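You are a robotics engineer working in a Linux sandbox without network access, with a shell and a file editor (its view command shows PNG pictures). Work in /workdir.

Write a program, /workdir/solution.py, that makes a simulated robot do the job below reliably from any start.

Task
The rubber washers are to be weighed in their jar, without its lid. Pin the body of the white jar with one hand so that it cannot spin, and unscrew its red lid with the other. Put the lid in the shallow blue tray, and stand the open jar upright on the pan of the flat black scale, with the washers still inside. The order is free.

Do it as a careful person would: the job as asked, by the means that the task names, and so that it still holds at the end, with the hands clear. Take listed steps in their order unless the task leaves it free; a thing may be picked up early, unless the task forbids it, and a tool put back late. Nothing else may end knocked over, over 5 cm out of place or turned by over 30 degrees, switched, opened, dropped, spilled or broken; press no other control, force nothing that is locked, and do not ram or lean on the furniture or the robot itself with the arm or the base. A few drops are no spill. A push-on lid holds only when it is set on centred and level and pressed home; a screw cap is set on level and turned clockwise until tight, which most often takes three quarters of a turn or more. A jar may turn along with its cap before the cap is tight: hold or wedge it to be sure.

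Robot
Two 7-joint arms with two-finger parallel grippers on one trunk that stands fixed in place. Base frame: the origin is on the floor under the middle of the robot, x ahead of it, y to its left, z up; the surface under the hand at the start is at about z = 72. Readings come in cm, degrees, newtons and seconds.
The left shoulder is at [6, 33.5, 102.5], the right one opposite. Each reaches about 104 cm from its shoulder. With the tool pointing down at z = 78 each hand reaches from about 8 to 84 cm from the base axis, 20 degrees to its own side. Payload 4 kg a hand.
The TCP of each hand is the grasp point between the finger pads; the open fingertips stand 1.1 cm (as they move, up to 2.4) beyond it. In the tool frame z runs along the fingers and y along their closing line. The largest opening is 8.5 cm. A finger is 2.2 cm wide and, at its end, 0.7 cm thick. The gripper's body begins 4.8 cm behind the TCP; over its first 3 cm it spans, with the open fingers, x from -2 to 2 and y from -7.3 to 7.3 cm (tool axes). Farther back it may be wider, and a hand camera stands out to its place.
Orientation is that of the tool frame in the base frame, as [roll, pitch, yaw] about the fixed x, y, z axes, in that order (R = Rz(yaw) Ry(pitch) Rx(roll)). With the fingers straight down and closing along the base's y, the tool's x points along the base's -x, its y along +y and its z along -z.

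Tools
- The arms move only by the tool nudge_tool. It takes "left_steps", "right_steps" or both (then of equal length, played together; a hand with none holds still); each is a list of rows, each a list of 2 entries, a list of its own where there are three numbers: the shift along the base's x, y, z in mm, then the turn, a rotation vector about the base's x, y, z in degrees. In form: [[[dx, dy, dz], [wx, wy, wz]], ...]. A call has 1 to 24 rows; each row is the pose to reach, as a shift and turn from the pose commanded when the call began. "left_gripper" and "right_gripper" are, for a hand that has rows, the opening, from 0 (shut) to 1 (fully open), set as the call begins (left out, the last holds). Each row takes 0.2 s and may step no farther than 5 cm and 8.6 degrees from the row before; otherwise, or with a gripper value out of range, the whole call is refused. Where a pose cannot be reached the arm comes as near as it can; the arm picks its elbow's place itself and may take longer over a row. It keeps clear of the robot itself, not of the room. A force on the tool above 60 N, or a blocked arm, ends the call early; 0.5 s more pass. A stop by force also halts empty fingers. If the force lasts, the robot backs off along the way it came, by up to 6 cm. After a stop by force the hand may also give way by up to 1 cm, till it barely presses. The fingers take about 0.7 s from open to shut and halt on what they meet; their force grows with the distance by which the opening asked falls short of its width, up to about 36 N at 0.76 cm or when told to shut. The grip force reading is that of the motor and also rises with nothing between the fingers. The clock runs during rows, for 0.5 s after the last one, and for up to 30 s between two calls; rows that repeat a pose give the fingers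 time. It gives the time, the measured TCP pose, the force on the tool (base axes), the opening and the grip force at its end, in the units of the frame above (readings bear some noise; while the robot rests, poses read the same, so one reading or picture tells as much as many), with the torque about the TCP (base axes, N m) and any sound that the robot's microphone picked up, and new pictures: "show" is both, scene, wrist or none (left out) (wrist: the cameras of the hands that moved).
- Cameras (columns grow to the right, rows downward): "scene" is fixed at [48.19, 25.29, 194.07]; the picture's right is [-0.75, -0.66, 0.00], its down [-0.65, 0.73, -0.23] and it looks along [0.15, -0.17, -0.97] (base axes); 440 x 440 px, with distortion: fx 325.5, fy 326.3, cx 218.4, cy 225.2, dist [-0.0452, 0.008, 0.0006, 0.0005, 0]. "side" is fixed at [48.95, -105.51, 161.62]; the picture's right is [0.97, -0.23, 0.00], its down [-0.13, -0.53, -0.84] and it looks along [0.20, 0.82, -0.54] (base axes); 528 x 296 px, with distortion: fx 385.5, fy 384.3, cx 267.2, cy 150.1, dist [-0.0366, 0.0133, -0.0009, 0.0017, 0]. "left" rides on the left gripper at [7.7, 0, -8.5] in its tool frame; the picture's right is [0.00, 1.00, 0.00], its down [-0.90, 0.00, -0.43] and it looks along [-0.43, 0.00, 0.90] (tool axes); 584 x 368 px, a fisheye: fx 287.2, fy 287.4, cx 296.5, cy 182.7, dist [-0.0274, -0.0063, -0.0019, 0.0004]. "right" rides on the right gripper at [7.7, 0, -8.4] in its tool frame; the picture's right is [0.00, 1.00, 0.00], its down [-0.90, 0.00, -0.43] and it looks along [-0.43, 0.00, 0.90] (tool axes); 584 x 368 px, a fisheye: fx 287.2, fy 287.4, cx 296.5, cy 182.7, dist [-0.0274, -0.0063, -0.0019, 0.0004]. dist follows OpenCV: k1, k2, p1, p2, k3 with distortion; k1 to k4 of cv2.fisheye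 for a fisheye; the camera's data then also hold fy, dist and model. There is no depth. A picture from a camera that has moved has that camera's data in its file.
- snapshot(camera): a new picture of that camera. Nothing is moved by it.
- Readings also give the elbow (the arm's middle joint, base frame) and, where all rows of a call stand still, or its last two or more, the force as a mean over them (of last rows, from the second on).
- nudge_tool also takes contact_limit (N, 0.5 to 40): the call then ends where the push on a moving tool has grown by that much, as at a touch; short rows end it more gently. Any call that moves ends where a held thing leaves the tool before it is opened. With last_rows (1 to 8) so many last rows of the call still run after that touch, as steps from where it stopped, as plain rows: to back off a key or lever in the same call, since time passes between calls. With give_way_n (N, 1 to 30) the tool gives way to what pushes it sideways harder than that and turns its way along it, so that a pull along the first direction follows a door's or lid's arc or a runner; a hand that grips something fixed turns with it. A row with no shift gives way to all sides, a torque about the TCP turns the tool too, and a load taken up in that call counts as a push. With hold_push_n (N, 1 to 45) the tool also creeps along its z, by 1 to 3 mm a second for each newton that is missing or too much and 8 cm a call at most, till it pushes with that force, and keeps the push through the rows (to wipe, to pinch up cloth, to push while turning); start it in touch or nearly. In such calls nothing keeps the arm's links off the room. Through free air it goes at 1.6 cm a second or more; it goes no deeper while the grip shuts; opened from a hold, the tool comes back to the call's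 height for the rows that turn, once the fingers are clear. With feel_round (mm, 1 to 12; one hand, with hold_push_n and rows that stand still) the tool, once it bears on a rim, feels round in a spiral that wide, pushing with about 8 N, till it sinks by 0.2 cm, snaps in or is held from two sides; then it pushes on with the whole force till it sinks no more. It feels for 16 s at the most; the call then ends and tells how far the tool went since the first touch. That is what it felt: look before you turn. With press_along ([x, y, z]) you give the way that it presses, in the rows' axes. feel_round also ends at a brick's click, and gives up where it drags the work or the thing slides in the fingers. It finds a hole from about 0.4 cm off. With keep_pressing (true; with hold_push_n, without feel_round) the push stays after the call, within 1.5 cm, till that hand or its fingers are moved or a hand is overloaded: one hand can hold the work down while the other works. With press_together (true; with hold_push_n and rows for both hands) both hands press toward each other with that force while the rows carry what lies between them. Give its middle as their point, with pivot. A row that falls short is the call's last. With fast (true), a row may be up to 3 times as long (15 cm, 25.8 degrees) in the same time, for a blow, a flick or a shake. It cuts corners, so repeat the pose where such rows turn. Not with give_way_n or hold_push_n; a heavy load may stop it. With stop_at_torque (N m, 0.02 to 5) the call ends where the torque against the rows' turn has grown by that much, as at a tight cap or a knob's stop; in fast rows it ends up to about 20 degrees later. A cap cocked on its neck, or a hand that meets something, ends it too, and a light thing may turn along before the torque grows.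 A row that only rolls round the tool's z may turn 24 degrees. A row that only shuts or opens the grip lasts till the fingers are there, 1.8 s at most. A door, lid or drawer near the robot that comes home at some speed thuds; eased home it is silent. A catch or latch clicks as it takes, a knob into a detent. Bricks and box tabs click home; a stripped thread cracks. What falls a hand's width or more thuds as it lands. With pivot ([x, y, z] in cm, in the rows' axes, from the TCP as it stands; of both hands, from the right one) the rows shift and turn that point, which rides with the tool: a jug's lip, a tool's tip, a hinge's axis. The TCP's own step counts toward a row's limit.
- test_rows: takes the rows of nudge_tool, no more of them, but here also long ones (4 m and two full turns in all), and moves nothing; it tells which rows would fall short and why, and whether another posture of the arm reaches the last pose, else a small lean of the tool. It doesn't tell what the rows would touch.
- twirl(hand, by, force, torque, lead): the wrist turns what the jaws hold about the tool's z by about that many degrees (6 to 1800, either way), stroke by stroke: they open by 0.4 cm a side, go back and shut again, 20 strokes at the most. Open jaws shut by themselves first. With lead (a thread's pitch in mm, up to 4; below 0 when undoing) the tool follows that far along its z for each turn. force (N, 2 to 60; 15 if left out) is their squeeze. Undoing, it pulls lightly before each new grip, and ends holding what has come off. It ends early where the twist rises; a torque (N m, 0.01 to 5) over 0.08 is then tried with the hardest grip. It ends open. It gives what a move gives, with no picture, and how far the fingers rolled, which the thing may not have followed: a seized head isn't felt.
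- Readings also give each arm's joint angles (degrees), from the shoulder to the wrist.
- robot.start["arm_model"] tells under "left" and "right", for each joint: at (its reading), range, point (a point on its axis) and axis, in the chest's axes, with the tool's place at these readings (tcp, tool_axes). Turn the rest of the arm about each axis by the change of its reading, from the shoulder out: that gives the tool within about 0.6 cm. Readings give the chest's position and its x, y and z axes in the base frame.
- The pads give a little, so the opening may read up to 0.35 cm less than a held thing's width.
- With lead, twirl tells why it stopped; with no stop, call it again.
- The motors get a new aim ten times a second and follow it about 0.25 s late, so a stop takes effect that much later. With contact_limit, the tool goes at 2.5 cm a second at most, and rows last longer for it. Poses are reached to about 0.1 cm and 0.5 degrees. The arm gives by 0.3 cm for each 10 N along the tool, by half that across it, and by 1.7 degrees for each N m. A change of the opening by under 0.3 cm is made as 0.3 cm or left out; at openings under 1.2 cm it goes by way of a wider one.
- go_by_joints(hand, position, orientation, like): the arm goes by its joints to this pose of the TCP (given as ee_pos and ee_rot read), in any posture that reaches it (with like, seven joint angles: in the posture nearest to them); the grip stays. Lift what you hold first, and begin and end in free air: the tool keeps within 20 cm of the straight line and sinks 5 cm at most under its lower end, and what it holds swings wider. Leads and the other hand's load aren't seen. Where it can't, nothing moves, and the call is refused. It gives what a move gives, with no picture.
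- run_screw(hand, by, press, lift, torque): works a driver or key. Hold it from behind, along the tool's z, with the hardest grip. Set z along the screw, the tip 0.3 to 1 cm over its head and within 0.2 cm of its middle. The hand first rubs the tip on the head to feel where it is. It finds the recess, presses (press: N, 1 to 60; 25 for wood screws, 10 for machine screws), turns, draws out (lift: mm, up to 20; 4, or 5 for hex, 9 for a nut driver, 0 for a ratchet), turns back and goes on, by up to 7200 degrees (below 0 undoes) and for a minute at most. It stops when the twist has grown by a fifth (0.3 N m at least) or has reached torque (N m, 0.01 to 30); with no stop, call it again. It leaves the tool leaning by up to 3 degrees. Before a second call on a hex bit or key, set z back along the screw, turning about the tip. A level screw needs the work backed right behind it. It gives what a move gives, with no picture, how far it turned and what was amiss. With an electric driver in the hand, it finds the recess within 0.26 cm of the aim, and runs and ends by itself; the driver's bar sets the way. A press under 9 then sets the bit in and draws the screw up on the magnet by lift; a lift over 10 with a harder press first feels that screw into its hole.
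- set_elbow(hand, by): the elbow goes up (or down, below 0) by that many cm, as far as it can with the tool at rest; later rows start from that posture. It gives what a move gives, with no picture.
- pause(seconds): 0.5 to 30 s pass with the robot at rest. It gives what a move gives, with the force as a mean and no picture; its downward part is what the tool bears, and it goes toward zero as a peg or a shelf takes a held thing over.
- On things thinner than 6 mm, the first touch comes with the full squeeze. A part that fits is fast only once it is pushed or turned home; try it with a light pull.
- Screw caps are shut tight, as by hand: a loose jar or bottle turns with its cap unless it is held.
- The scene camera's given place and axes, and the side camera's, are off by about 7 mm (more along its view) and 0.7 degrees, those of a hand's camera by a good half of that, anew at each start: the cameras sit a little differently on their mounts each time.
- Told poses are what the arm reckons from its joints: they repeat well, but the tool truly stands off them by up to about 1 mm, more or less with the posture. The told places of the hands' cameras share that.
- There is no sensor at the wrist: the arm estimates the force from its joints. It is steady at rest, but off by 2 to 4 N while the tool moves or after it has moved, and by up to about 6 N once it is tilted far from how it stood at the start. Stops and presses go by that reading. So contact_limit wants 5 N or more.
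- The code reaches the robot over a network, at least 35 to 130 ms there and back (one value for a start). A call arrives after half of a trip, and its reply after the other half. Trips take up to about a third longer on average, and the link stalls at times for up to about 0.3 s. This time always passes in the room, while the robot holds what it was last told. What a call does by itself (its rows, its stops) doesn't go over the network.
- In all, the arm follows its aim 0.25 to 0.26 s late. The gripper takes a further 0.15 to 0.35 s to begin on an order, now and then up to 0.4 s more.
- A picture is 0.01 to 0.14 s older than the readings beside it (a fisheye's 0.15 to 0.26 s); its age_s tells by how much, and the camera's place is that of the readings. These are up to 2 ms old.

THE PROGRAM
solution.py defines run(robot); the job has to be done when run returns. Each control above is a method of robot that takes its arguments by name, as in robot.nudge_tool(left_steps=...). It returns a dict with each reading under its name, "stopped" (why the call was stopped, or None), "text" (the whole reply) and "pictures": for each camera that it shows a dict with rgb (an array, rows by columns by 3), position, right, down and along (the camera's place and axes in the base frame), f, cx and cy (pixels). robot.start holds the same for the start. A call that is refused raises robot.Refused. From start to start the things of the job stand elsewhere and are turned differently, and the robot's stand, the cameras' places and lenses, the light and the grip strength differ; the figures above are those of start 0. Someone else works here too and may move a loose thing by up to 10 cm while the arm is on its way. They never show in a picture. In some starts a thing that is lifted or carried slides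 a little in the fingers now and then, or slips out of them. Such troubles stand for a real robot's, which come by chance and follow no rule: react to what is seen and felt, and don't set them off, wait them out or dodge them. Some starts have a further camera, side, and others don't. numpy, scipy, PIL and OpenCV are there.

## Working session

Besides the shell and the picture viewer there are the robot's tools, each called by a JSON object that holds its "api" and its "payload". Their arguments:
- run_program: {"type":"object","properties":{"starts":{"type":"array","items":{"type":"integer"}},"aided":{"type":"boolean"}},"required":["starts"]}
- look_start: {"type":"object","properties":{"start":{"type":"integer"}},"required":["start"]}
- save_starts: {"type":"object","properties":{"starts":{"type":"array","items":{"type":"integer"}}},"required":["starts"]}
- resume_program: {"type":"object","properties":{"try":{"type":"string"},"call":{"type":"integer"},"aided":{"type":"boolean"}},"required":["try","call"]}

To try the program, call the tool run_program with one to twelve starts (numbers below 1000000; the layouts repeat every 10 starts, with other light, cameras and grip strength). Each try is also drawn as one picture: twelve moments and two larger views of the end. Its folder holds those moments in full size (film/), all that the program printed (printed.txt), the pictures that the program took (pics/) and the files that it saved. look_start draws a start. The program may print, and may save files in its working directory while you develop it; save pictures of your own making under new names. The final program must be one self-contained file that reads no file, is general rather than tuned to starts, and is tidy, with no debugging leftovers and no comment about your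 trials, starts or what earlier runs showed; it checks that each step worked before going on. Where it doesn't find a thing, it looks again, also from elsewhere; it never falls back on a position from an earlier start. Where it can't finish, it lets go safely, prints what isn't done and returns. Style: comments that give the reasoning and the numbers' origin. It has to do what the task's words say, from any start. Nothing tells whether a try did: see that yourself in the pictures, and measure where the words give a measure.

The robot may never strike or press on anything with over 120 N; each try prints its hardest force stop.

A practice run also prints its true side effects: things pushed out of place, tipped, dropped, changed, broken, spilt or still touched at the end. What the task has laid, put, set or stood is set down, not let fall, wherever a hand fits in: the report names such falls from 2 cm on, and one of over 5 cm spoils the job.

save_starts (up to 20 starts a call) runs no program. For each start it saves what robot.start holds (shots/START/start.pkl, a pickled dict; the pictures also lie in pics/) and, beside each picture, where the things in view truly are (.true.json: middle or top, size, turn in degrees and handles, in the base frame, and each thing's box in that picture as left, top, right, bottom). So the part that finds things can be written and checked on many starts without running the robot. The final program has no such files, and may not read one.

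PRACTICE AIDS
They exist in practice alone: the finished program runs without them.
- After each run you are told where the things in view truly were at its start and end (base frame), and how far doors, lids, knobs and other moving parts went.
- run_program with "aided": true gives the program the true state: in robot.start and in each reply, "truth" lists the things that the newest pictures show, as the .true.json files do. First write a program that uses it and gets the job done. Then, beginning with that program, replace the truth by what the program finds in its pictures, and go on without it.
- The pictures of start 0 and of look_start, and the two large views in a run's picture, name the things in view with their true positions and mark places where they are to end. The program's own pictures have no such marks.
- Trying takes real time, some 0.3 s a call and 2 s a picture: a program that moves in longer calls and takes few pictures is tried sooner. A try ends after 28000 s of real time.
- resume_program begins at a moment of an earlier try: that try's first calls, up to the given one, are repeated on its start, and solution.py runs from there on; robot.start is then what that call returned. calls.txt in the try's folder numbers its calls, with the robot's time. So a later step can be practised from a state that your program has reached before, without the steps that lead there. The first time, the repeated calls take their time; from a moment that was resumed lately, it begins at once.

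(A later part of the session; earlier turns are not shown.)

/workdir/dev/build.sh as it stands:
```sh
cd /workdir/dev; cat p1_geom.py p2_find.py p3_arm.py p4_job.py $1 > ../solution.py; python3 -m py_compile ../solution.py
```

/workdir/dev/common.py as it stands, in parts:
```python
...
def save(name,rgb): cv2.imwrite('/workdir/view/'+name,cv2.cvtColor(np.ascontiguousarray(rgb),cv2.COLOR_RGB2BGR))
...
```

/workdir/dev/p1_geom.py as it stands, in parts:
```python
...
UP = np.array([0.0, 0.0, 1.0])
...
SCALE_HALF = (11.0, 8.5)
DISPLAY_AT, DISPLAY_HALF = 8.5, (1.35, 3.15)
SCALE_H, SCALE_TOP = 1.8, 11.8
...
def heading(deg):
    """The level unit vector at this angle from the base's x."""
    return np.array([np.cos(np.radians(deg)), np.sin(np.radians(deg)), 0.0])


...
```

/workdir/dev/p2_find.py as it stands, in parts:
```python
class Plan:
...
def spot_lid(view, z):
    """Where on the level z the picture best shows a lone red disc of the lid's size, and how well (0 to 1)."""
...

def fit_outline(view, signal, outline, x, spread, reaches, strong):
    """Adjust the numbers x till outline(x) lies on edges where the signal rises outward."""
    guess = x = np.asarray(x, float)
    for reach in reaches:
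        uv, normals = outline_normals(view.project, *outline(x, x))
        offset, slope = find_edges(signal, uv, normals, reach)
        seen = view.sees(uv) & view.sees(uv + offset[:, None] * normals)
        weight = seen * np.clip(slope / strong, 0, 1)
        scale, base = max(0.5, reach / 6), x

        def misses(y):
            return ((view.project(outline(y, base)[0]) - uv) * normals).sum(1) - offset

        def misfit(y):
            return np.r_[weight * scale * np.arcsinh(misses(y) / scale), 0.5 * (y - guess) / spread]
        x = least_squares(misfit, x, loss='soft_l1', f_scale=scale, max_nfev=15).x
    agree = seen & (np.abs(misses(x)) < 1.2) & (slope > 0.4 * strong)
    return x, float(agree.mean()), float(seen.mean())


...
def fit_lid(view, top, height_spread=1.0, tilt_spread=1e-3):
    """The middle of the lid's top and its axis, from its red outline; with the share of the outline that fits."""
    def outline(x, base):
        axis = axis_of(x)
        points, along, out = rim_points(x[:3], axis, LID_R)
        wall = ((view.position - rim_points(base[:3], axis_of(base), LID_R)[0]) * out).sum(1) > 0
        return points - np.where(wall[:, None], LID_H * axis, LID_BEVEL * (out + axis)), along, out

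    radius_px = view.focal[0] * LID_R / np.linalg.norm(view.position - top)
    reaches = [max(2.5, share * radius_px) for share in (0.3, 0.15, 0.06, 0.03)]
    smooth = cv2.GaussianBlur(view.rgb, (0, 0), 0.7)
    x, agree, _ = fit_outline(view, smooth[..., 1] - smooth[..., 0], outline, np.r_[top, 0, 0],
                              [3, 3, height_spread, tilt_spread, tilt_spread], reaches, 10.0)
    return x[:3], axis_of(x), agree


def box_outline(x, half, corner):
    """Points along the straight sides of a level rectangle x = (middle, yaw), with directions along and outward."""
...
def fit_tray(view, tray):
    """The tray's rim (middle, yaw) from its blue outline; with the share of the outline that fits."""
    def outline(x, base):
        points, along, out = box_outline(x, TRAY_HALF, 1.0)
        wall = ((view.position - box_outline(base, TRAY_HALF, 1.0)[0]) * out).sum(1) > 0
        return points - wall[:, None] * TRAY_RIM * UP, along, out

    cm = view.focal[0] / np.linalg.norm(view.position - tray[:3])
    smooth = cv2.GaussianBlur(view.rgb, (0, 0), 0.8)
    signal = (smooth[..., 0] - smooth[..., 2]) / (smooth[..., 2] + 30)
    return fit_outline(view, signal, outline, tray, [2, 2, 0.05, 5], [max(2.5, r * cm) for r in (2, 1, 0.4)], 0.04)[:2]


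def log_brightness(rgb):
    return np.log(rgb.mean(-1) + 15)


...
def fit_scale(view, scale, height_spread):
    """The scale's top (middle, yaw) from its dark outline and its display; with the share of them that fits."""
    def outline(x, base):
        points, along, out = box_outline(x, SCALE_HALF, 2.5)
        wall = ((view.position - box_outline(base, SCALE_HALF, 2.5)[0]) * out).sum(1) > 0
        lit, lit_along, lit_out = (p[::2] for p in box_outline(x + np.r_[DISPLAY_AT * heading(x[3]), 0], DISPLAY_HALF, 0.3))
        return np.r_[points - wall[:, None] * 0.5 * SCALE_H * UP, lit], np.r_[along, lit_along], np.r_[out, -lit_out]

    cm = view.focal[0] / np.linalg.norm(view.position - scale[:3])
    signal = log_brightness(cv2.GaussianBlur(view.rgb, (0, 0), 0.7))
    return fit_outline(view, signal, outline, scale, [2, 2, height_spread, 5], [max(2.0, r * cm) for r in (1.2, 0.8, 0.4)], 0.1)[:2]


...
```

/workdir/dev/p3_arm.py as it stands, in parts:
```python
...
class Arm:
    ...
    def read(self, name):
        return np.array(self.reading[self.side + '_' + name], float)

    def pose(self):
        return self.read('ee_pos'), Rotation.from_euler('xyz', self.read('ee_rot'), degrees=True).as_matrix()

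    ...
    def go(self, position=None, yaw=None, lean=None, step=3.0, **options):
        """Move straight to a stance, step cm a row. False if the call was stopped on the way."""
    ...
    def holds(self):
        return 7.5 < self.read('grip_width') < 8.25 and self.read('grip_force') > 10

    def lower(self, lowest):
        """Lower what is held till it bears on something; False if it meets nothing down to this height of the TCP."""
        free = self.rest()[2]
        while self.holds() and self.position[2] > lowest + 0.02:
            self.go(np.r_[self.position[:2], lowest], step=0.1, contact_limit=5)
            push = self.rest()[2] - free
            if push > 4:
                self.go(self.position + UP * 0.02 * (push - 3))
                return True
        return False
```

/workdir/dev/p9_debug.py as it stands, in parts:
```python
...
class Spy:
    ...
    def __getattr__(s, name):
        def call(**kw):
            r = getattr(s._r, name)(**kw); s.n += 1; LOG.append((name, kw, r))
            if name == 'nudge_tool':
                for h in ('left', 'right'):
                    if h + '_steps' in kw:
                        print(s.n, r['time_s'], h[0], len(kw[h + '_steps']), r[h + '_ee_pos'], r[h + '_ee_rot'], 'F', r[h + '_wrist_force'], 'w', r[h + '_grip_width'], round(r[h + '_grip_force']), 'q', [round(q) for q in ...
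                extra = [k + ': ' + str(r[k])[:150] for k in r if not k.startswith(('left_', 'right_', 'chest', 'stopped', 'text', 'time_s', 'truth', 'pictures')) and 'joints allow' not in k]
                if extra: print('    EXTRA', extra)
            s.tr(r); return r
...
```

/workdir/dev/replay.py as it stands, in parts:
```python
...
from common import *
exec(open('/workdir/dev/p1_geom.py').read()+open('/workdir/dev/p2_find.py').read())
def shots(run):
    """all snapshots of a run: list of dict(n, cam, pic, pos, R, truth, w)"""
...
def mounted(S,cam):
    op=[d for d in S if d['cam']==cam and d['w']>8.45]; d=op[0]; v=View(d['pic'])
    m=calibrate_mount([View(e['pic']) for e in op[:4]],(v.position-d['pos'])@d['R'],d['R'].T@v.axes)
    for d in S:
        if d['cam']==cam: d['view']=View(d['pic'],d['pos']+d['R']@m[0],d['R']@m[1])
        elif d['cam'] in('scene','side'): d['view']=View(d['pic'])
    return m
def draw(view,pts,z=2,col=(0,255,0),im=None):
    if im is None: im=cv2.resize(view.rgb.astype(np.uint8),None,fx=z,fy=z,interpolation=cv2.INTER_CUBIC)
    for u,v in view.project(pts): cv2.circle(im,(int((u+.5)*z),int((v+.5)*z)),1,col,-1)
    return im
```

View /workdir/view/s.png

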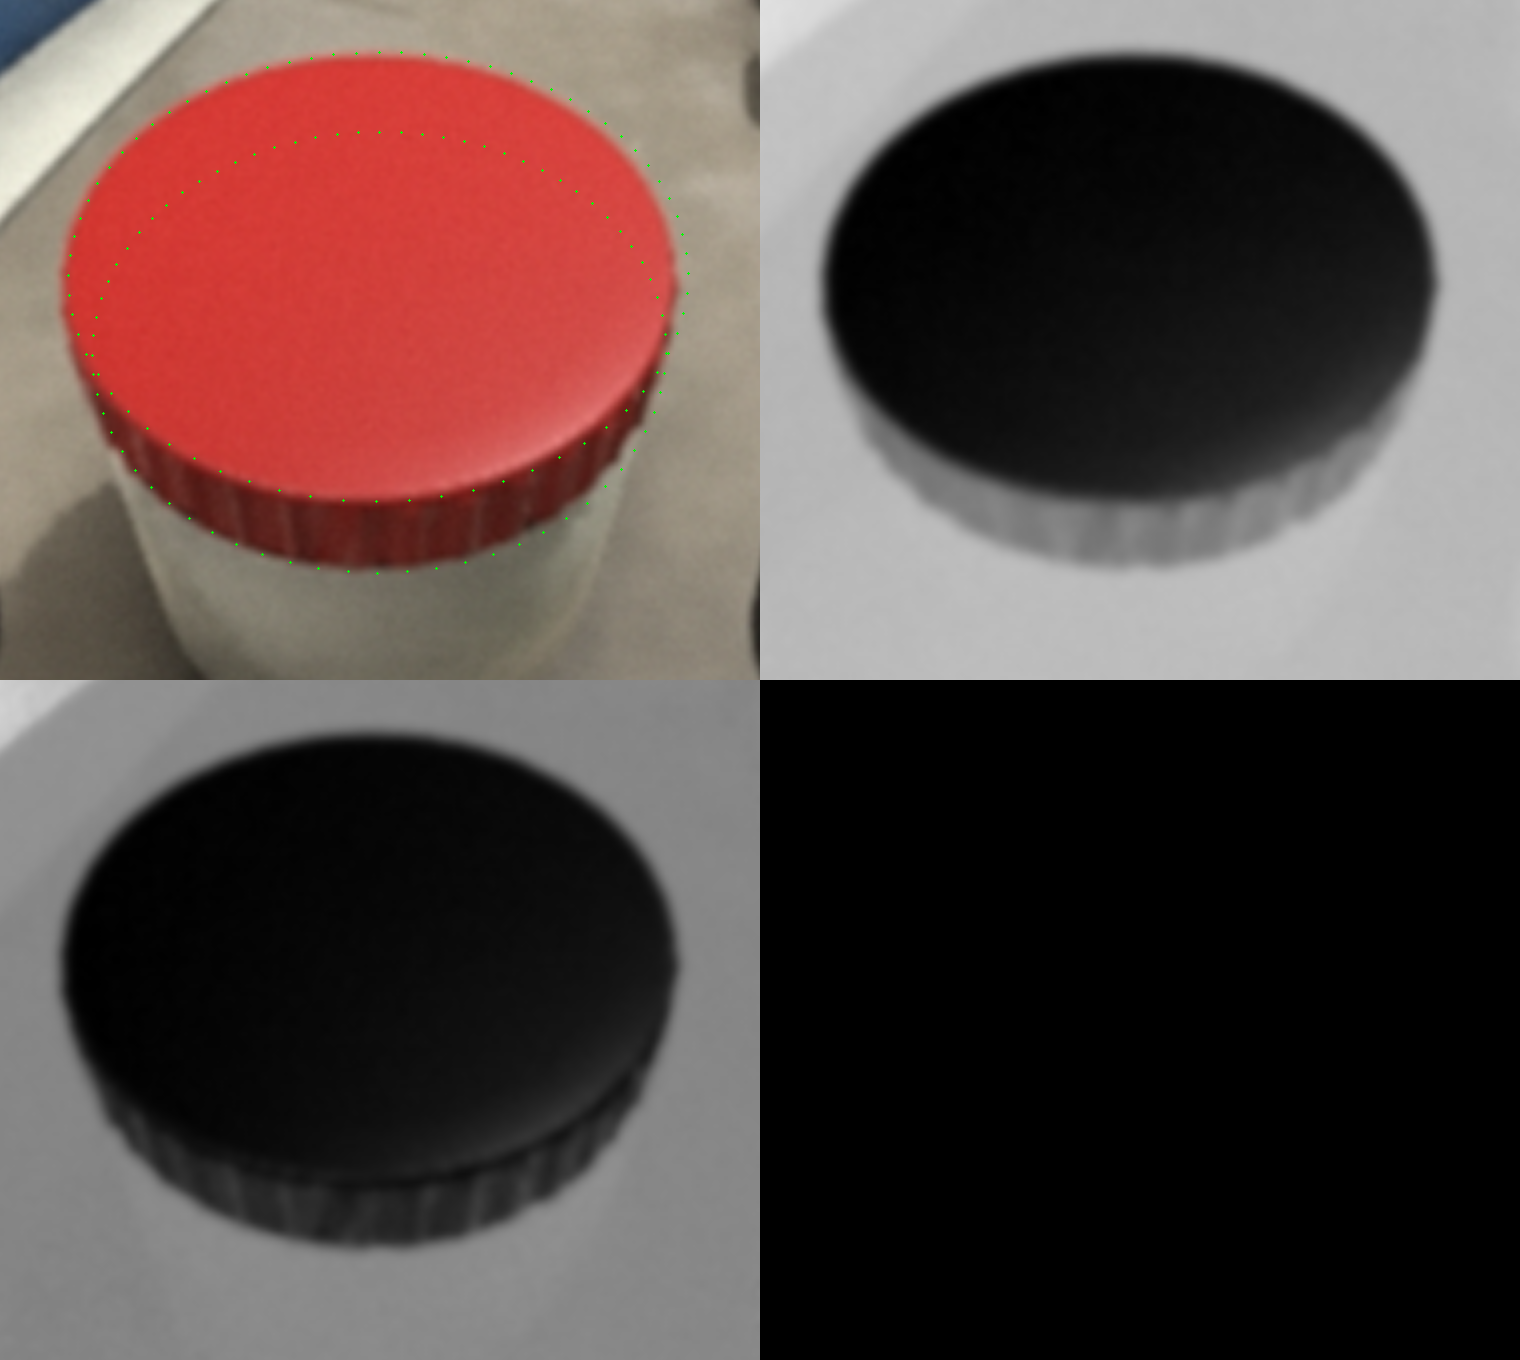

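```bash
cd /workdir/dev; python3 - <<'E'
s=open('p2_find.py').read()
s=s.replace('''def fit_outline(view, signal, outline, x, spread, reaches, strong):
    """Adjust the numbers x till outline(x) lies on edges where the signal rises outward."""
    guess = x = np.asarray(x, float)
    for reach in reaches:''','''def fit_outline(view, passes, outline, x, spread):
    """Adjust the numbers x till outline(x) lies on edges where the signal rises outward."""
    guess = x = np.asarray(x, float)
    for signal, reach in passes:''')
s=s.replace("np.clip(slope / strong, 0, 1)","np.clip(slope, 0, 1)").replace("(slope > 0.4 * strong)","(slope > 0.4)")
s=s.replace('''    reaches = [max(2.5, share * radius_px) for share in (0.3, 0.15, 0.06, 0.03)]
    smooth = cv2.GaussianBlur(view.rgb, (0, 0), 0.7)
    x, agree, _ = fit_outline(view, smooth[..., 1] - smooth[..., 0], outline, np.r_[top, 0, 0],
                              [3, 3, height_spread, tilt_spread, tilt_spread], reaches, 10.0)''','''    red, green, _ = np.moveaxis(cv2.GaussianBlur(view.rgb, (0, 0), 0.7), -1, 0)
    hue, plain = (green - red) / (red + 30) / 0.05, (green - red) / 6.0
    passes = [(signal, max(2.5, share * radius_px)) for signal, share in ((hue, 0.3), (hue, 0.15), (plain, 0.05), (plain, 0.03))]
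    x, agree, _ = fit_outline(view, passes, outline, np.r_[top, 0, 0], [3, 3, height_spread, tilt_spread, tilt_spread])''')
s=s.replace('''    signal = (smooth[..., 0] - smooth[..., 2]) / (smooth[..., 2] + 30)
    return fit_outline(view, signal, outline, tray, [2, 2, 0.05, 5], [max(2.5, r * cm) for r in (2, 1, 0.4)], 0.04)[:2]''','''    signal = (smooth[..., 0] - smooth[..., 2]) / (smooth[..., 2] + 30) / 0.04
    return fit_outline(view, [(signal, max(2.5, r * cm)) for r in (2, 1, 0.4)], outline, tray, [2, 2, 0.05, 5])[:2]''')
s=s.replace('''    signal = log_brightness(cv2.GaussianBlur(view.rgb, (0, 0), 0.7))
    return fit_outline(view, signal, outline, scale, [2, 2, height_spread, 5], [max(2.0, r * cm) for r in (1.2, 0.8, 0.4)], 0.1)[:2]''','''    signal = log_brightness(cv2.GaussianBlur(view.rgb, (0, 0), 0.7)) / 0.1
    return fit_outline(view, [(signal, max(2.0, r * cm)) for r in (1.2, 0.8, 0.4)], outline, scale, [2, 2, height_spread, 5])[:2]''')
open('p2_find.py','w').write(s)
E
python3 - <<'E'
from replay import *
S=shots('007_start3'); mounted(S,'right')
for d in S[1:14]:
    v=d['view']; g,sc=spot_lid(v,79.8); t,a,ag=fit_lid(v,np.r_[g[:2],80.3],1.0 if d['cam']=='right' else .05); print(d['n'],d['cam'],round(sc,2),t.round(2),ag)
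v=S[0]['view']
x,ag=fit_scale(v,np.array([84,-36,83.8,180]),1.5); print(x,ag)
t=np.array([84,-36,83.8,180.])
im=draw(v,np.r_[box_outline(t,SCALE_HALF,0)[0],box_outline(t-[0,0,1.8,0],SCALE_HALF,0)[0],box_outline(t+np.r_[DISPLAY_AT*heading(180),0],DISPLAY_HALF,0)[0]],5)
save('s.png',im[150:1150,950:2050])
E
sh build.sh p9_debug.py
```

```text
8 right 0.98 [69.11 -4.77 80.29] 0.9444444444444444
11 right 0.98 [69.   -4.85 80.3 ] 0.9722222222222222
14 right 0.98 [69.12 -4.76 80.31] 0.9861111111111112
15 scene 0.98 [68.39 -5.39 80.29] 1.0
16 side 0.97 [69.72 -4.91 80.29] 0.5972222222222222
19 right 0.98 [69.1  -4.77 80.3 ] 0.9444444444444444
22 right 0.98 [68.99 -4.83 80.28] 0.9722222222222222
25 right 0.98 [69.11 -4.79 80.3 ] 0.9722222222222222
26 scene 0.98 [68.39 -5.39 80.29] 1.0
27 side 0.97 [69.7  -4.9  80.29] 0.6111111111111112
30 right 0.98 [69.11 -4.78 80.27] 0.9305555555555556
33 right 0.98 [69.01 -4.84 80.32] 0.9583333333333334
36 right 0.98 [69.1  -4.79 80.27] 0.9583333333333334
[ 84.40371145 -35.7861405   83.30669196 180.13482088] 0.6736111111111112
```

View /workdir/view/s.png

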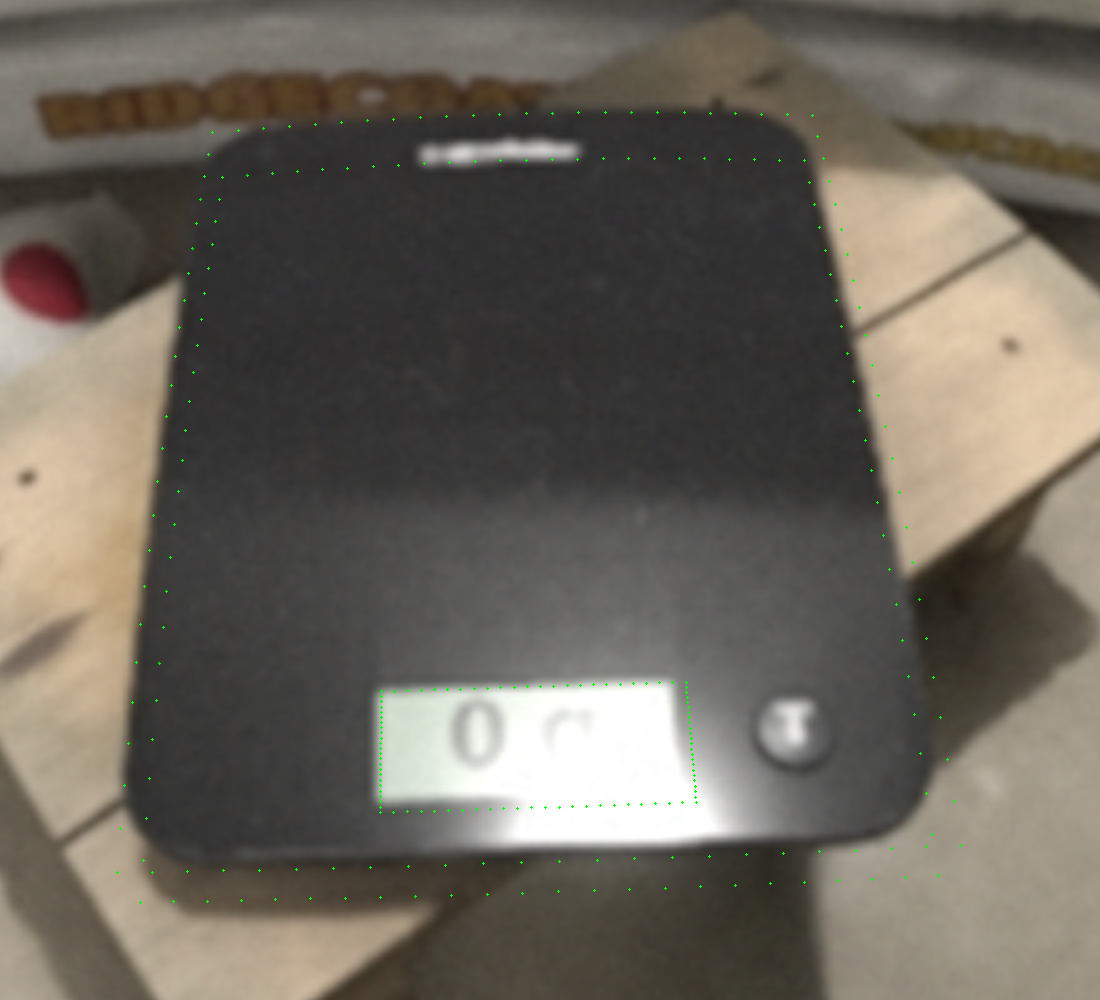

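{"api": "run_program", "payload": {"starts": [3], "aided": true}}

```text
start 3: the program did not end by itself; ended at 6036 s after 4628 calls; force stops 0; side effects: washer jar is still touched; picture: runs/008_start3/film.png
truly, at the start (base frame, cm): washer jar middle [69.0, -5.0, 76.0], turned -70.0 degrees; washer jar lid middle [69.0, -5.0, 79.5], turned -70.0 degrees; stock tray middle [77.5, 24.5, 73.7], turned 175.0 degrees; kitchen scale pan top [85.8, -36.0, 83.8], turned -90.0 degrees; brass tap middle [54.3, -25.2, 73.4], turned -91.0 degrees; brass tap handle middle [58.4, -25.1, 73.0], turned to 0.0 degrees (shut 0.0, open 90.0)
truly, at the end (base frame, cm): washer jar middle [56.6, 1.3, 76.0], turned -43.0 degrees; washer jar lid middle [56.6, 1.3, 79.5], turned -43.0 degrees; stock tray middle [77.5, 24.5, 73.7], turned 175.0 degrees; kitchen scale pan top [85.8, -36.0, 83.8], turned -90.0 degrees; brass tap middle [54.3, -25.2, 73.4], turned -91.0 degrees; brass tap handle middle [58.4, -25.1, 73.0], turned to 0.0 degrees (shut 0.0, open 90.0); ball valve middle [78.0, 18.2, 74.1], turned -94.0 degrees; ball valve handle middle [81.0, 18.0, 73.3], turned to 0.0 degrees (shut 0.0, open 90.0); black-lever tap handle middle [80.4, 27.1, 73.2], turned to 0.0 degrees (shut 0.0, open 90.0); round-knob tap middle [87.6, 17.3, 73.7], turned -103.0 degrees; black-lever tap middle [77.7, 30.9, 73.6], turned -122.0 degrees; round-knob tap handle middle [91.9, 16.4, 73.7], turned to 0.0 degrees (shut 0.0, open 90.0); white cement pack middle [93.8, -15.5, 75.0]; tee-handled tap middle [88.9, 30.0, 73.8], turned -130.0 degrees; tee-handled tap handle middle [92.1, 27.5, 73.5], turned to 0.0 degrees (shut 0.0, open 90.0)
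truly, parts that move: brass tap handle turns from 0 (shut) to 90 (open) degrees: 0 at the start, 0 to 0 on the way, 0 at the end; kitchen scale tare button slides from 0 (shut) to 2 (open) mm: -0 at the start, -0 to -0 on the way, -0 at the end; ball valve handle turns from 0 (shut) to 90 (open) degrees: 0 at the start, 0 to 0 on the way, 0 at the end; round-knob tap handle turns from 0 (shut) to 90 (open) degrees: 0 at the start, 0 to 0 on the way, 0 at the end; black-lever tap handle turns from 0 (shut) to 90 (open) degrees: 0 at the start, 0 to 0 on the way, 0 at the end; tee-handled tap handle turns from 0 (shut) to 90 (open) degrees: 0 at the start, 0 to 0 on the way, 0 at the end
 -32, 115, 43, -48, 27] STOP stopped in row 5 (right hand): the force on the tool changed by as much as was asked; the commanded pose now lies on the row's line, as far along as t
4613 6016.9 r 9 [56.38, 1.23, 76.33] [-179.6, -68.2, 59.9] F [-0.2, 3.6, 0.9] w 7.79 36 q [-9, 74, -32, 115, 43, -48, 27] STOP stopped in row 5 (right hand): the force on the tool changed by as much as was asked; the commanded pose now lies on the row's line, as far along as t
4615 6019.5 r 9 [56.38, 1.23, 76.33] [-179.6, -68.2, 59.9] F [0.0, 3.3, 1.1] w 7.79 36 q [-9, 74, -32, 115, 43, -48, 27] STOP stopped in row 5 (right hand): the force on the tool changed by as much as was asked; the commanded pose now lies on the row's line, as far along as t
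4617 6022.1 r 9 [56.37, 1.23, 76.33] [-179.6, -68.2, 59.9] F [0.0, 3.2, 1.0] w 7.79 36 q [-9, 74, -32, 115, 43, -48, 28] STOP stopped in row 5 (right hand): the force on the tool changed by as much as was asked; the commanded pose now lies on the row's line, as far along as t
4619 6024.7 r 9 [56.37, 1.23, 76.33] [-179.7, -68.2, 59.9] F [-0.1, 3.1, 1.1] w 7.79 36 q [-9, 74, -32, 115, 43, -48, 28] STOP stopped in row 5 (right hand): the force on the tool changed by as much as was asked; the commanded pose now lies on the row's line, as far along as t
4621 6027.3 r 9 [56.37, 1.23, 76.33] [-179.6, -68.2, 59.9] F [0.1, 3.4, 0.7] w 7.79 36 q [-9, 74, -32, 115, 43, -48, 28] STOP stopped in row 5 (right hand): the force on the tool changed by as much as was asked; the commanded pose now lies on the row's line, as far along as t
      TRUE washer jar [56.6, 1.3, 76.0] -43.0 0
      TRUE washer jar lid [56.6, 1.3, 79.5] -43.0 0
4623 6029.9 r 9 [56.36, 1.22, 76.33] [-179.6, -68.2, 59.9] F [-0.2, 3.3, 0.8] w 7.79 36 q [-9, 74, -32, 115, 43, -48, 28] STOP stopped in row 5 (right hand): the force on the tool changed by as much as was asked; the commanded pose now lies on the row's line, as far along as t
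4625 6032.5 r 9 [56.36, 1.22, 76.33] [-179.6, -68.2, 59.9] F [0.0, 3.5, 1.0] w 7.79 36 q [-9, 74, -32, 115, 43, -48, 28] STOP stopped in row 5 (right hand): the force on the tool changed by as much as was asked; the commanded pose now lies on the row's line, as far along as t
4627 6035.1 r 9 [56.36, 1.22, 76.33] [-179.6, -68.2, 59.9] F [-0.1, 3.3, 1.2] w 7.79 36 q [-9, 74, -32, 115, 43, -48, 28] STOP stopped in row 5 (right hand): the force on the tool changed by as much as was asked; the commanded pose now lies on the row's line, as far along as t
```

```bash
cd /workdir/runs/008_start3; ls; head -c 6000 printed.txt | cut -c1-170 | sed -n 9,60p; sed -n 1,40p calls.txt | cut -c1-200
```

```text
calls.txt
film
film.png
pics
printed.txt
solution.py
1 7.0 r 22 [40.3, -21.96, 105.33] [-179.8, 0.2, 31.5] F [0.6, -1.9, -0.1] w 8.51 0 q [-20, 12, -45, 96, 8, 76, 4] 
2 8.5 r 5 [40.32, -22.01, 104.03] [-179.9, 0.2, -2.2] F [1.9, 0.7, -1.1] w 8.51 0 q [-15, 11, -39, 98, 7, 74, -28] 
3 11.6 r 10 [64.56, -35.47, 98.74] [-179.9, -49.7, -1.8] F [1.4, -0.1, -1.6] w 8.51 0 q [11, 20, 18, 119, 42, -11, -43] 
  # scale [84.38, -35.82, 83.28, 180.07] 0.66
6 16.8 r 10 [59.9, -9.29, 88.29] [179.4, -67.9, 25.5] F [1.1, -0.1, -1.4] w 8.51 0 q [42, 49, 27, 135, 9, -70, -21] 
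  # lid [69.11, -4.82, 80.28] 0.96
9 20.2 r 5 [63.76, -7.29, 80.3] [179.7, -68.0, 25.2] F [0.3, -0.3, 0.7] w 8.51 0 q [41, 63, 24, 124, 4, -73, -22] 
  # lid [69.0, -4.83, 80.28] 0.97
12 25.4 r 14 [68.68, -4.94, 76.36] [179.7, -67.9, 25.2] F [-0.1, -0.2, -1.1] w 8.51 0 q [40, 69, 23, 112, 2, -66, -24] 
  # at jar [68.93, -4.87, 80.29] 0.78 [-0.01, -0.01, 1.0]
15 28.5 r 1 [68.66, -4.94, 76.35] [179.6, -68.0, 25.3] F [0.0, 0.4, -1.4] w 7.94 41 q [40, 69, 23, 112, 2, -66, -23] 
      TRUE washer jar [69.0, -4.9, 76.0] -70.0 0
      TRUE washer jar lid [69.0, -4.9, 79.5] -70.0 0
  # work place [56.6, 1.57, 72.48]
16 29.7 r 3 [68.6, -4.97, 77.52] [179.6, -67.9, 25.3] F [0.4, 0.2, -1.6] w 7.94 42 q [40, 67, 24, 113, 3, -65, -23] 
      TRUE washer jar [69.0, -5.0, 77.2] -70.0 0
      TRUE washer jar lid [69.0, -5.0, 80.7] -70.0 0
17 32.3 r 10 [56.36, 1.24, 77.48] [179.4, -68.0, 60.6] F [-0.1, 0.5, 1.9] w 7.94 42 q [36, 69, 28, 118, 40, -87, -19] 
      TRUE washer jar [56.6, 1.4, 77.1] -35.0 0
      TRUE washer jar lid [56.6, 1.4, 80.7] -35.0 0
19 37.1 r 20 [56.4, 1.24, 76.33] [179.6, -68.0, 60.3] F [-2.0, 1.1, 3.1] w 7.94 42 q [35, 70, 28, 117, 40, -88, -18] STOP stopped in row 16 (right hand): the force on the
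      TRUE washer jar [56.6, 1.4, 76.0] -35.0 0
      TRUE washer jar lid [56.6, 1.4, 79.5] -35.0 0
21 39.7 r 9 [56.4, 1.24, 76.33] [179.6, -68.0, 60.3] F [-1.9, 1.2, 3.1] w 7.94 41 q [35, 70, 28, 117, 40, -87, -18] STOP stopped in row 5 (right hand): the force on the t
23 42.3 r 9 [56.39, 1.24, 76.33] [179.6, -68.0, 60.3] F [-1.7, 1.0, 3.1] w 7.94 42 q [35, 70, 27, 117, 40, -87, -18] STOP stopped in row 5 (right hand): the force on the 
25 44.9 r 9 [56.39, 1.23, 76.33] [179.6, -68.0, 60.3] F [-1.7, 1.0, 3.2] w 7.94 42 q [35, 70, 27, 117, 40, -87, -18] STOP stopped in row 5 (right hand): the force on the 
27 47.5 r 9 [56.39, 1.23, 76.33] [179.6, -68.0, 60.3] F [-1.8, 1.0, 3.0] w 7.94 42 q [35, 70, 27, 117, 40, -87, -18] STOP stopped in row 5 (right hand): the force on the 
29 50.1 r 9 [56.38, 1.23, 76.33] [179.6, -68.0, 60.3] F [-1.8, 1.2, 3.1] w 7.94 42 q [35, 70, 27, 117, 40, -87, -18] STOP stopped in row 5 (right hand): the force on the 
31 52.7 r 9 [56.38, 1.23, 76.33] [179.6, -68.0, 60.3] F [-1.8, 1.1, 3.2] w 7.94 42 q [35, 70, 27, 117, 40, -87, -17] STOP stopped in row 5 (right hand): the force on the 
33 55.3 r 9 [56.38, 1.22, 76.33] [179.6, -68.0, 60.3] F [-1.8, 1.0, 3.1] w 7.94 42 q [35, 70, 27, 117, 40, -87, -17] STOP stopped in row 5 (right hand): the force on the 
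35 57.9 r 9 [56.38, 1.22, 76.33] [179.6, -68.0, 60.3] F [-1.8, 1.1, 2.9] w 7.94 41 q [34, 70, 27, 117, 40, -87, -17] STOP stopped in row 5 (right hand): the force on the 
37 60.5 r 9 [56.37, 1.22, 76.33] [179.6, -68.0, 60.3] F [-2.0, 1.2, 3.1] w 7.94 42 q [34, 70, 27, 117, 40, -87, -17] STOP stopped in row 5 (right hand): the force on the 
39 63.1 r 9 [56.37, 1.22, 76.33] [179.6, -68.0, 60.3] F [-1.9, 1.2, 3.0] w 7.94 42 q [34, 70, 26, 117, 40, -87, -17] STOP stopped in row 5 (right hand): the force on the 
41 65.7 r 9 [56.37, 1.21, 76.33] [179.6, -68.0, 60.3] F [-2.0, 1.0, 3.2] w 7.94 42 q [34, 70, 26, 117, 40, -87, -17] STOP stopped in row 5 (right hand): the force on the 
43 68.3 r 9 [56.37, 1.21, 76.33] [179.6, -68.0, 60.3] F [-1.9, 1.1, 3.2] w 7.94 40 q [34, 70, 26, 117, 40, -87, -17] STOP stopped in row 5 (right hand): the force on the 
45 70.9 r 9 [56.36, 1.21, 76.34] [179.6, -68.0, 60.3] F [-1.9, 1.2, 3.1] w 7.94 42 q [34, 70, 26, 117, 40, -87, -17] STOP stopped in row 5 (right hand): the force on the 
47 73.5 r 9 [56.36, 1.2, 76.33] [179.7, -68.0, 60.2] F [-1.8, 0.4, 2.9] w 7.94 42 q [34, 70, 26, 117, 40, -87, -17] STOP stopp
1 7.0 s nudge_tool
2 8.5 s nudge_tool
3 11.6 s nudge_tool
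4 12.7 s pause
5 12.7 s snapshot
6 16.8 s nudge_tool
7 17.9 s pause
8 17.9 s snapshot
9 20.2 s nudge_tool
10 21.3 s pause
11 21.4 s snapshot
12 25.4 s nudge_tool
13 26.5 s pause
14 26.6 s snapshot
15 28.5 s nudge_tool
16 29.7 s nudge_tool
17 32.3 s nudge_tool
18 33.4 s pause
19 37.1 s nudge_tool
20 38.2 s pause
21 39.7 s nudge_tool
22 40.8 s pause
23 42.3 s nudge_tool
24 43.4 s pause
25 44.9 s nudge_tool
26 46.0 s pause
27 47.5 s nudge_tool
28 48.6 s pause
29 50.1 s nudge_tool
30 51.2 s pause
31 52.7 s nudge_tool
32 53.8 s pause
33 55.3 s nudge_tool
34 56.4 s pause
35 57.9 s nudge_tool
36 59.0 s pause
37 60.5 s nudge_tool
38 61.6 s pause
39 63.1 s nudge_tool
40 64.2 s pause
```

```bash
cd /workdir/dev; rm -rf ../runs/008_start3/pics; python3 - <<'E'
s=open('p3_arm.py').read()
i=s.index("    def lower(self, lowest):")
s=s[:i]+'''    def lower(self, lowest):
        """Lower what is held till it bears on something; False if it meets nothing down to this height of the TCP."""
        stopped_at = np.inf
        for _ in range(6):
            if self.go(np.r_[self.position[:2], lowest], step=0.1, contact_limit=5) or not self.holds():
                return False
            height = self.pose()[0][2]
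            if stopped_at - height < 0.05:
                self.go(np.r_[self.position[:2], height])
                return True
            stopped_at = height
        return False
'''
open('p3_arm.py','w').write(s)
s=open('p9_debug.py').read()
s=s.replace("        def call(**kw):\n","        def call(**kw):\n            if s.n > 700: raise SystemError('too many calls')\n").replace("r['stopped'][:150]","r['stopped'][:90]")
open('p9_debug.py','w').write(s)
s=open('p2_find.py').read()
s=s.replace("0.5 * SCALE_H * UP","0.3 * UP")
open('p2_find.py','w').write(s)
E
sh build.sh p9_debug.py
```

```text
(no output)
```

{"api": "run_program", "payload": {"starts": [3], "aided": true}}

```text
start 3: the program ran to its end; ended at 173 s after 120 calls; force stops 0; side effects: none; picture: runs/009_start3/film.png
truly, at the start (base frame, cm): washer jar middle [69.0, -5.0, 76.0], turned -70.0 degrees; washer jar lid middle [69.0, -5.0, 79.5], turned -70.0 degrees; stock tray middle [77.5, 24.5, 73.7], turned 175.0 degrees; kitchen scale pan top [85.8, -36.0, 83.8], turned -90.0 degrees; brass tap middle [54.3, -25.2, 73.4], turned -91.0 degrees; brass tap handle middle [58.4, -25.1, 73.0], turned to 0.0 degrees (shut 0.0, open 90.0)
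truly, at the end (base frame, cm): washer jar middle [86.1, -36.0, 87.8], turned -98.0 degrees; washer jar lid middle [67.7, 21.0, 73.1], turned -150.0 degrees; stock tray middle [77.5, 24.5, 73.7], turned 175.0 degrees; kitchen scale pan top [85.8, -36.0, 83.8], turned -90.0 degrees; kitchen scale tare button middle [75.4, -41.5, 83.9], slid to -0.0 (shut 0.0, open 0.2); rubber washer middle [84.3, -35.9, 84.3], turned -97.0 degrees; rubber washer middle [85.8, -37.7, 84.3], turned -97.0 degrees; kitchen scale middle [84.0, -36.0, 82.9], turned -90.0 degrees; rubber washer middle [86.2, -34.2, 84.3], turned -97.0 degrees; rubber washer middle [87.9, -36.1, 84.3], turned -97.0 degrees; wooden footstool middle [85.8, -36.5, 77.0], turned -55.0 degrees; ball valve middle [78.0, 18.2, 74.1], turned -94.0 degrees; ball valve handle middle [81.0, 18.0, 73.3], turned to -0.0 degrees (shut 0.0, open 90.0); black-lever tap middle [77.7, 30.9, 73.6], turned -122.0 degrees; black-lever tap handle middle [80.4, 27.1, 73.2], turned to 0.0 degrees (shut 0.0, open 90.0); round-knob tap middle [87.6, 17.3, 73.7], turned -103.0 degrees
truly, parts that move: brass tap handle turns from 0 (shut) to 90 (open) degrees: 0 at the start, 0 to 0 on the way, 0 at the end; kitchen scale tare button slides from 0 (shut) to 2 (open) mm: -0 at the start, -0 to -0 on the way, -0 at the end; ball valve handle turns from 0 (shut) to 90 (open) degrees: 0 at the start, 0 to 0 on the way, -0 at the end; round-knob tap handle turns from 0 (shut) to 90 (open) degrees: 0 at the start, 0 to 0 on the way, 0 at the end; black-lever tap handle turns from 0 (shut) to 90 (open) degrees: 0 at the start, 0 to 0 on the way, 0 at the end; tee-handled tap handle turns from 0 (shut) to 90 (open) degrees: 0 at the start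, 0 to 0 on the way, 0 at the end
F [1.4, -0.9, -1.3] w 7.94 42 q [3, 71, 7, 45, -29, 79, -50] 
  # lower True
92 139.3 l 1 [67.56, 20.97, 73.86] [180.0, 24.9, 60.0] F [1.5, 0.1, -2.6] w 8.51 0 q [3, 71, 7, 45, -29, 79, -50] 
      TRUE washer jar lid [67.7, 21.0, 73.1] -150.0 0
93 141.2 l 7 [67.57, 20.97, 80.87] [180.0, 24.9, 60.0] F [2.1, 1.2, -3.3] w 8.51 0 q [3, 66, 7, 44, -28, 85, -53] 
  # lid [67.61, 20.98, 73.75] 0.97
  # laid [67.61, 20.98, 73.75]
96 144.2 l 6 [67.53, 21.05, 98.01] [-179.9, -0.1, 60.0] F [0.1, -1.4, -1.2] w 8.51 0 q [17, 48, 18, 45, -13, 88, -65] 
99 146.8 r 4 [56.43, 1.17, 80.39] [179.9, -67.9, 60.1] F [-0.2, 0.6, -0.6] w 7.94 41 q [35, 64, 28, 119, 43, -84, -20] 
      TRUE washer jar [56.7, 1.4, 80.0] -36.0 0
100 150.6 r 14 [67.09, -12.33, 89.58] [179.9, -67.8, -36.8] F [-1.1, -0.9, -2.0] w 7.94 41 q [61, 58, 28, 88, -116, -50, 47] 
      TRUE washer jar [67.5, -12.7, 89.3] -133.0 0
      TRUE washer jar [67.5, -12.6, 89.3] -133.0 0
  # scale [84.48, -37.0, 83.31, 180.87] 0.65
  # scale again [84.48, -37.0, 83.31, 180.87]
105 157.8 r 21 [85.69, -35.78, 89.57] [179.5, -67.9, -1.3] F [0.5, 0.3, 0.1] w 7.94 41 q [6, 54, 13, 94, 7, -35, -16] 
      TRUE washer jar [86.1, -36.0, 89.3] -97.0 0
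      TRUE washer jar [86.0, -36.1, 89.3] -98.0 0
108 159.9 r 2 [85.72, -35.84, 88.58] [179.4, -67.9, -1.3] F [0.3, -2.2, -2.2] w 7.94 41 q [6, 55, 14, 93, 7, -36, -16] 
      TRUE washer jar [86.1, -36.0, 88.2] -98.0 0
109 162.4 r 20 [85.73, -35.82, 88.14] [179.6, -67.9, -1.5] F [0.9, -1.9, -0.1] w 7.94 41 q [6, 56, 13, 93, 6, -37, -15] STOP stopped in row 10 (right hand): the force on the tool changed by as much as was asked; the
      TRUE washer jar [86.1, -36.0, 87.8] -98.0 0
110 164.2 r 16 [85.75, -35.81, 88.12] [-179.9, -67.9, -1.9] F [1.0, -2.0, 0.3] w 7.94 41 q [6, 56, 13, 93, 7, -37, -16] STOP stopped in row 6 (right hand): the force on the tool changed by as much as was asked; the 
      TRUE washer jar [86.2, -36.0, 87.8] -98.0 0
111 164.9 r 1 [85.75, -35.81, 88.13] [180.0, -67.9, -1.9] F [1.0, -1.9, 0.3] w 7.94 41 q [6, 56, 13, 93, 7, -37, -16] 
  # lower True
112 166.1 r 1 [85.7, -35.81, 88.11] [180.0, -67.9, -1.9] F [1.7, -1.8, -0.8] w 8.51 0 q [6, 56, 13, 93, 7, -37, -16] 
      TRUE washer jar [86.1, -36.0, 87.8] -98.0 0
113 168.9 r 11 [79.69, -35.67, 92.08] [180.0, -67.9, -1.9] F [-0.4, 0.8, -1.7] w 8.51 0 q [7, 47, 14, 106, 7, -41, -14] 
116 171.9 r 4 [75.73, -35.57, 100.13] [-179.9, -44.9, -1.8] F [1.1, 0.4, -0.3] w 8.51 0 q [-10, 31, -11, 91, 22, 14, -18]
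```

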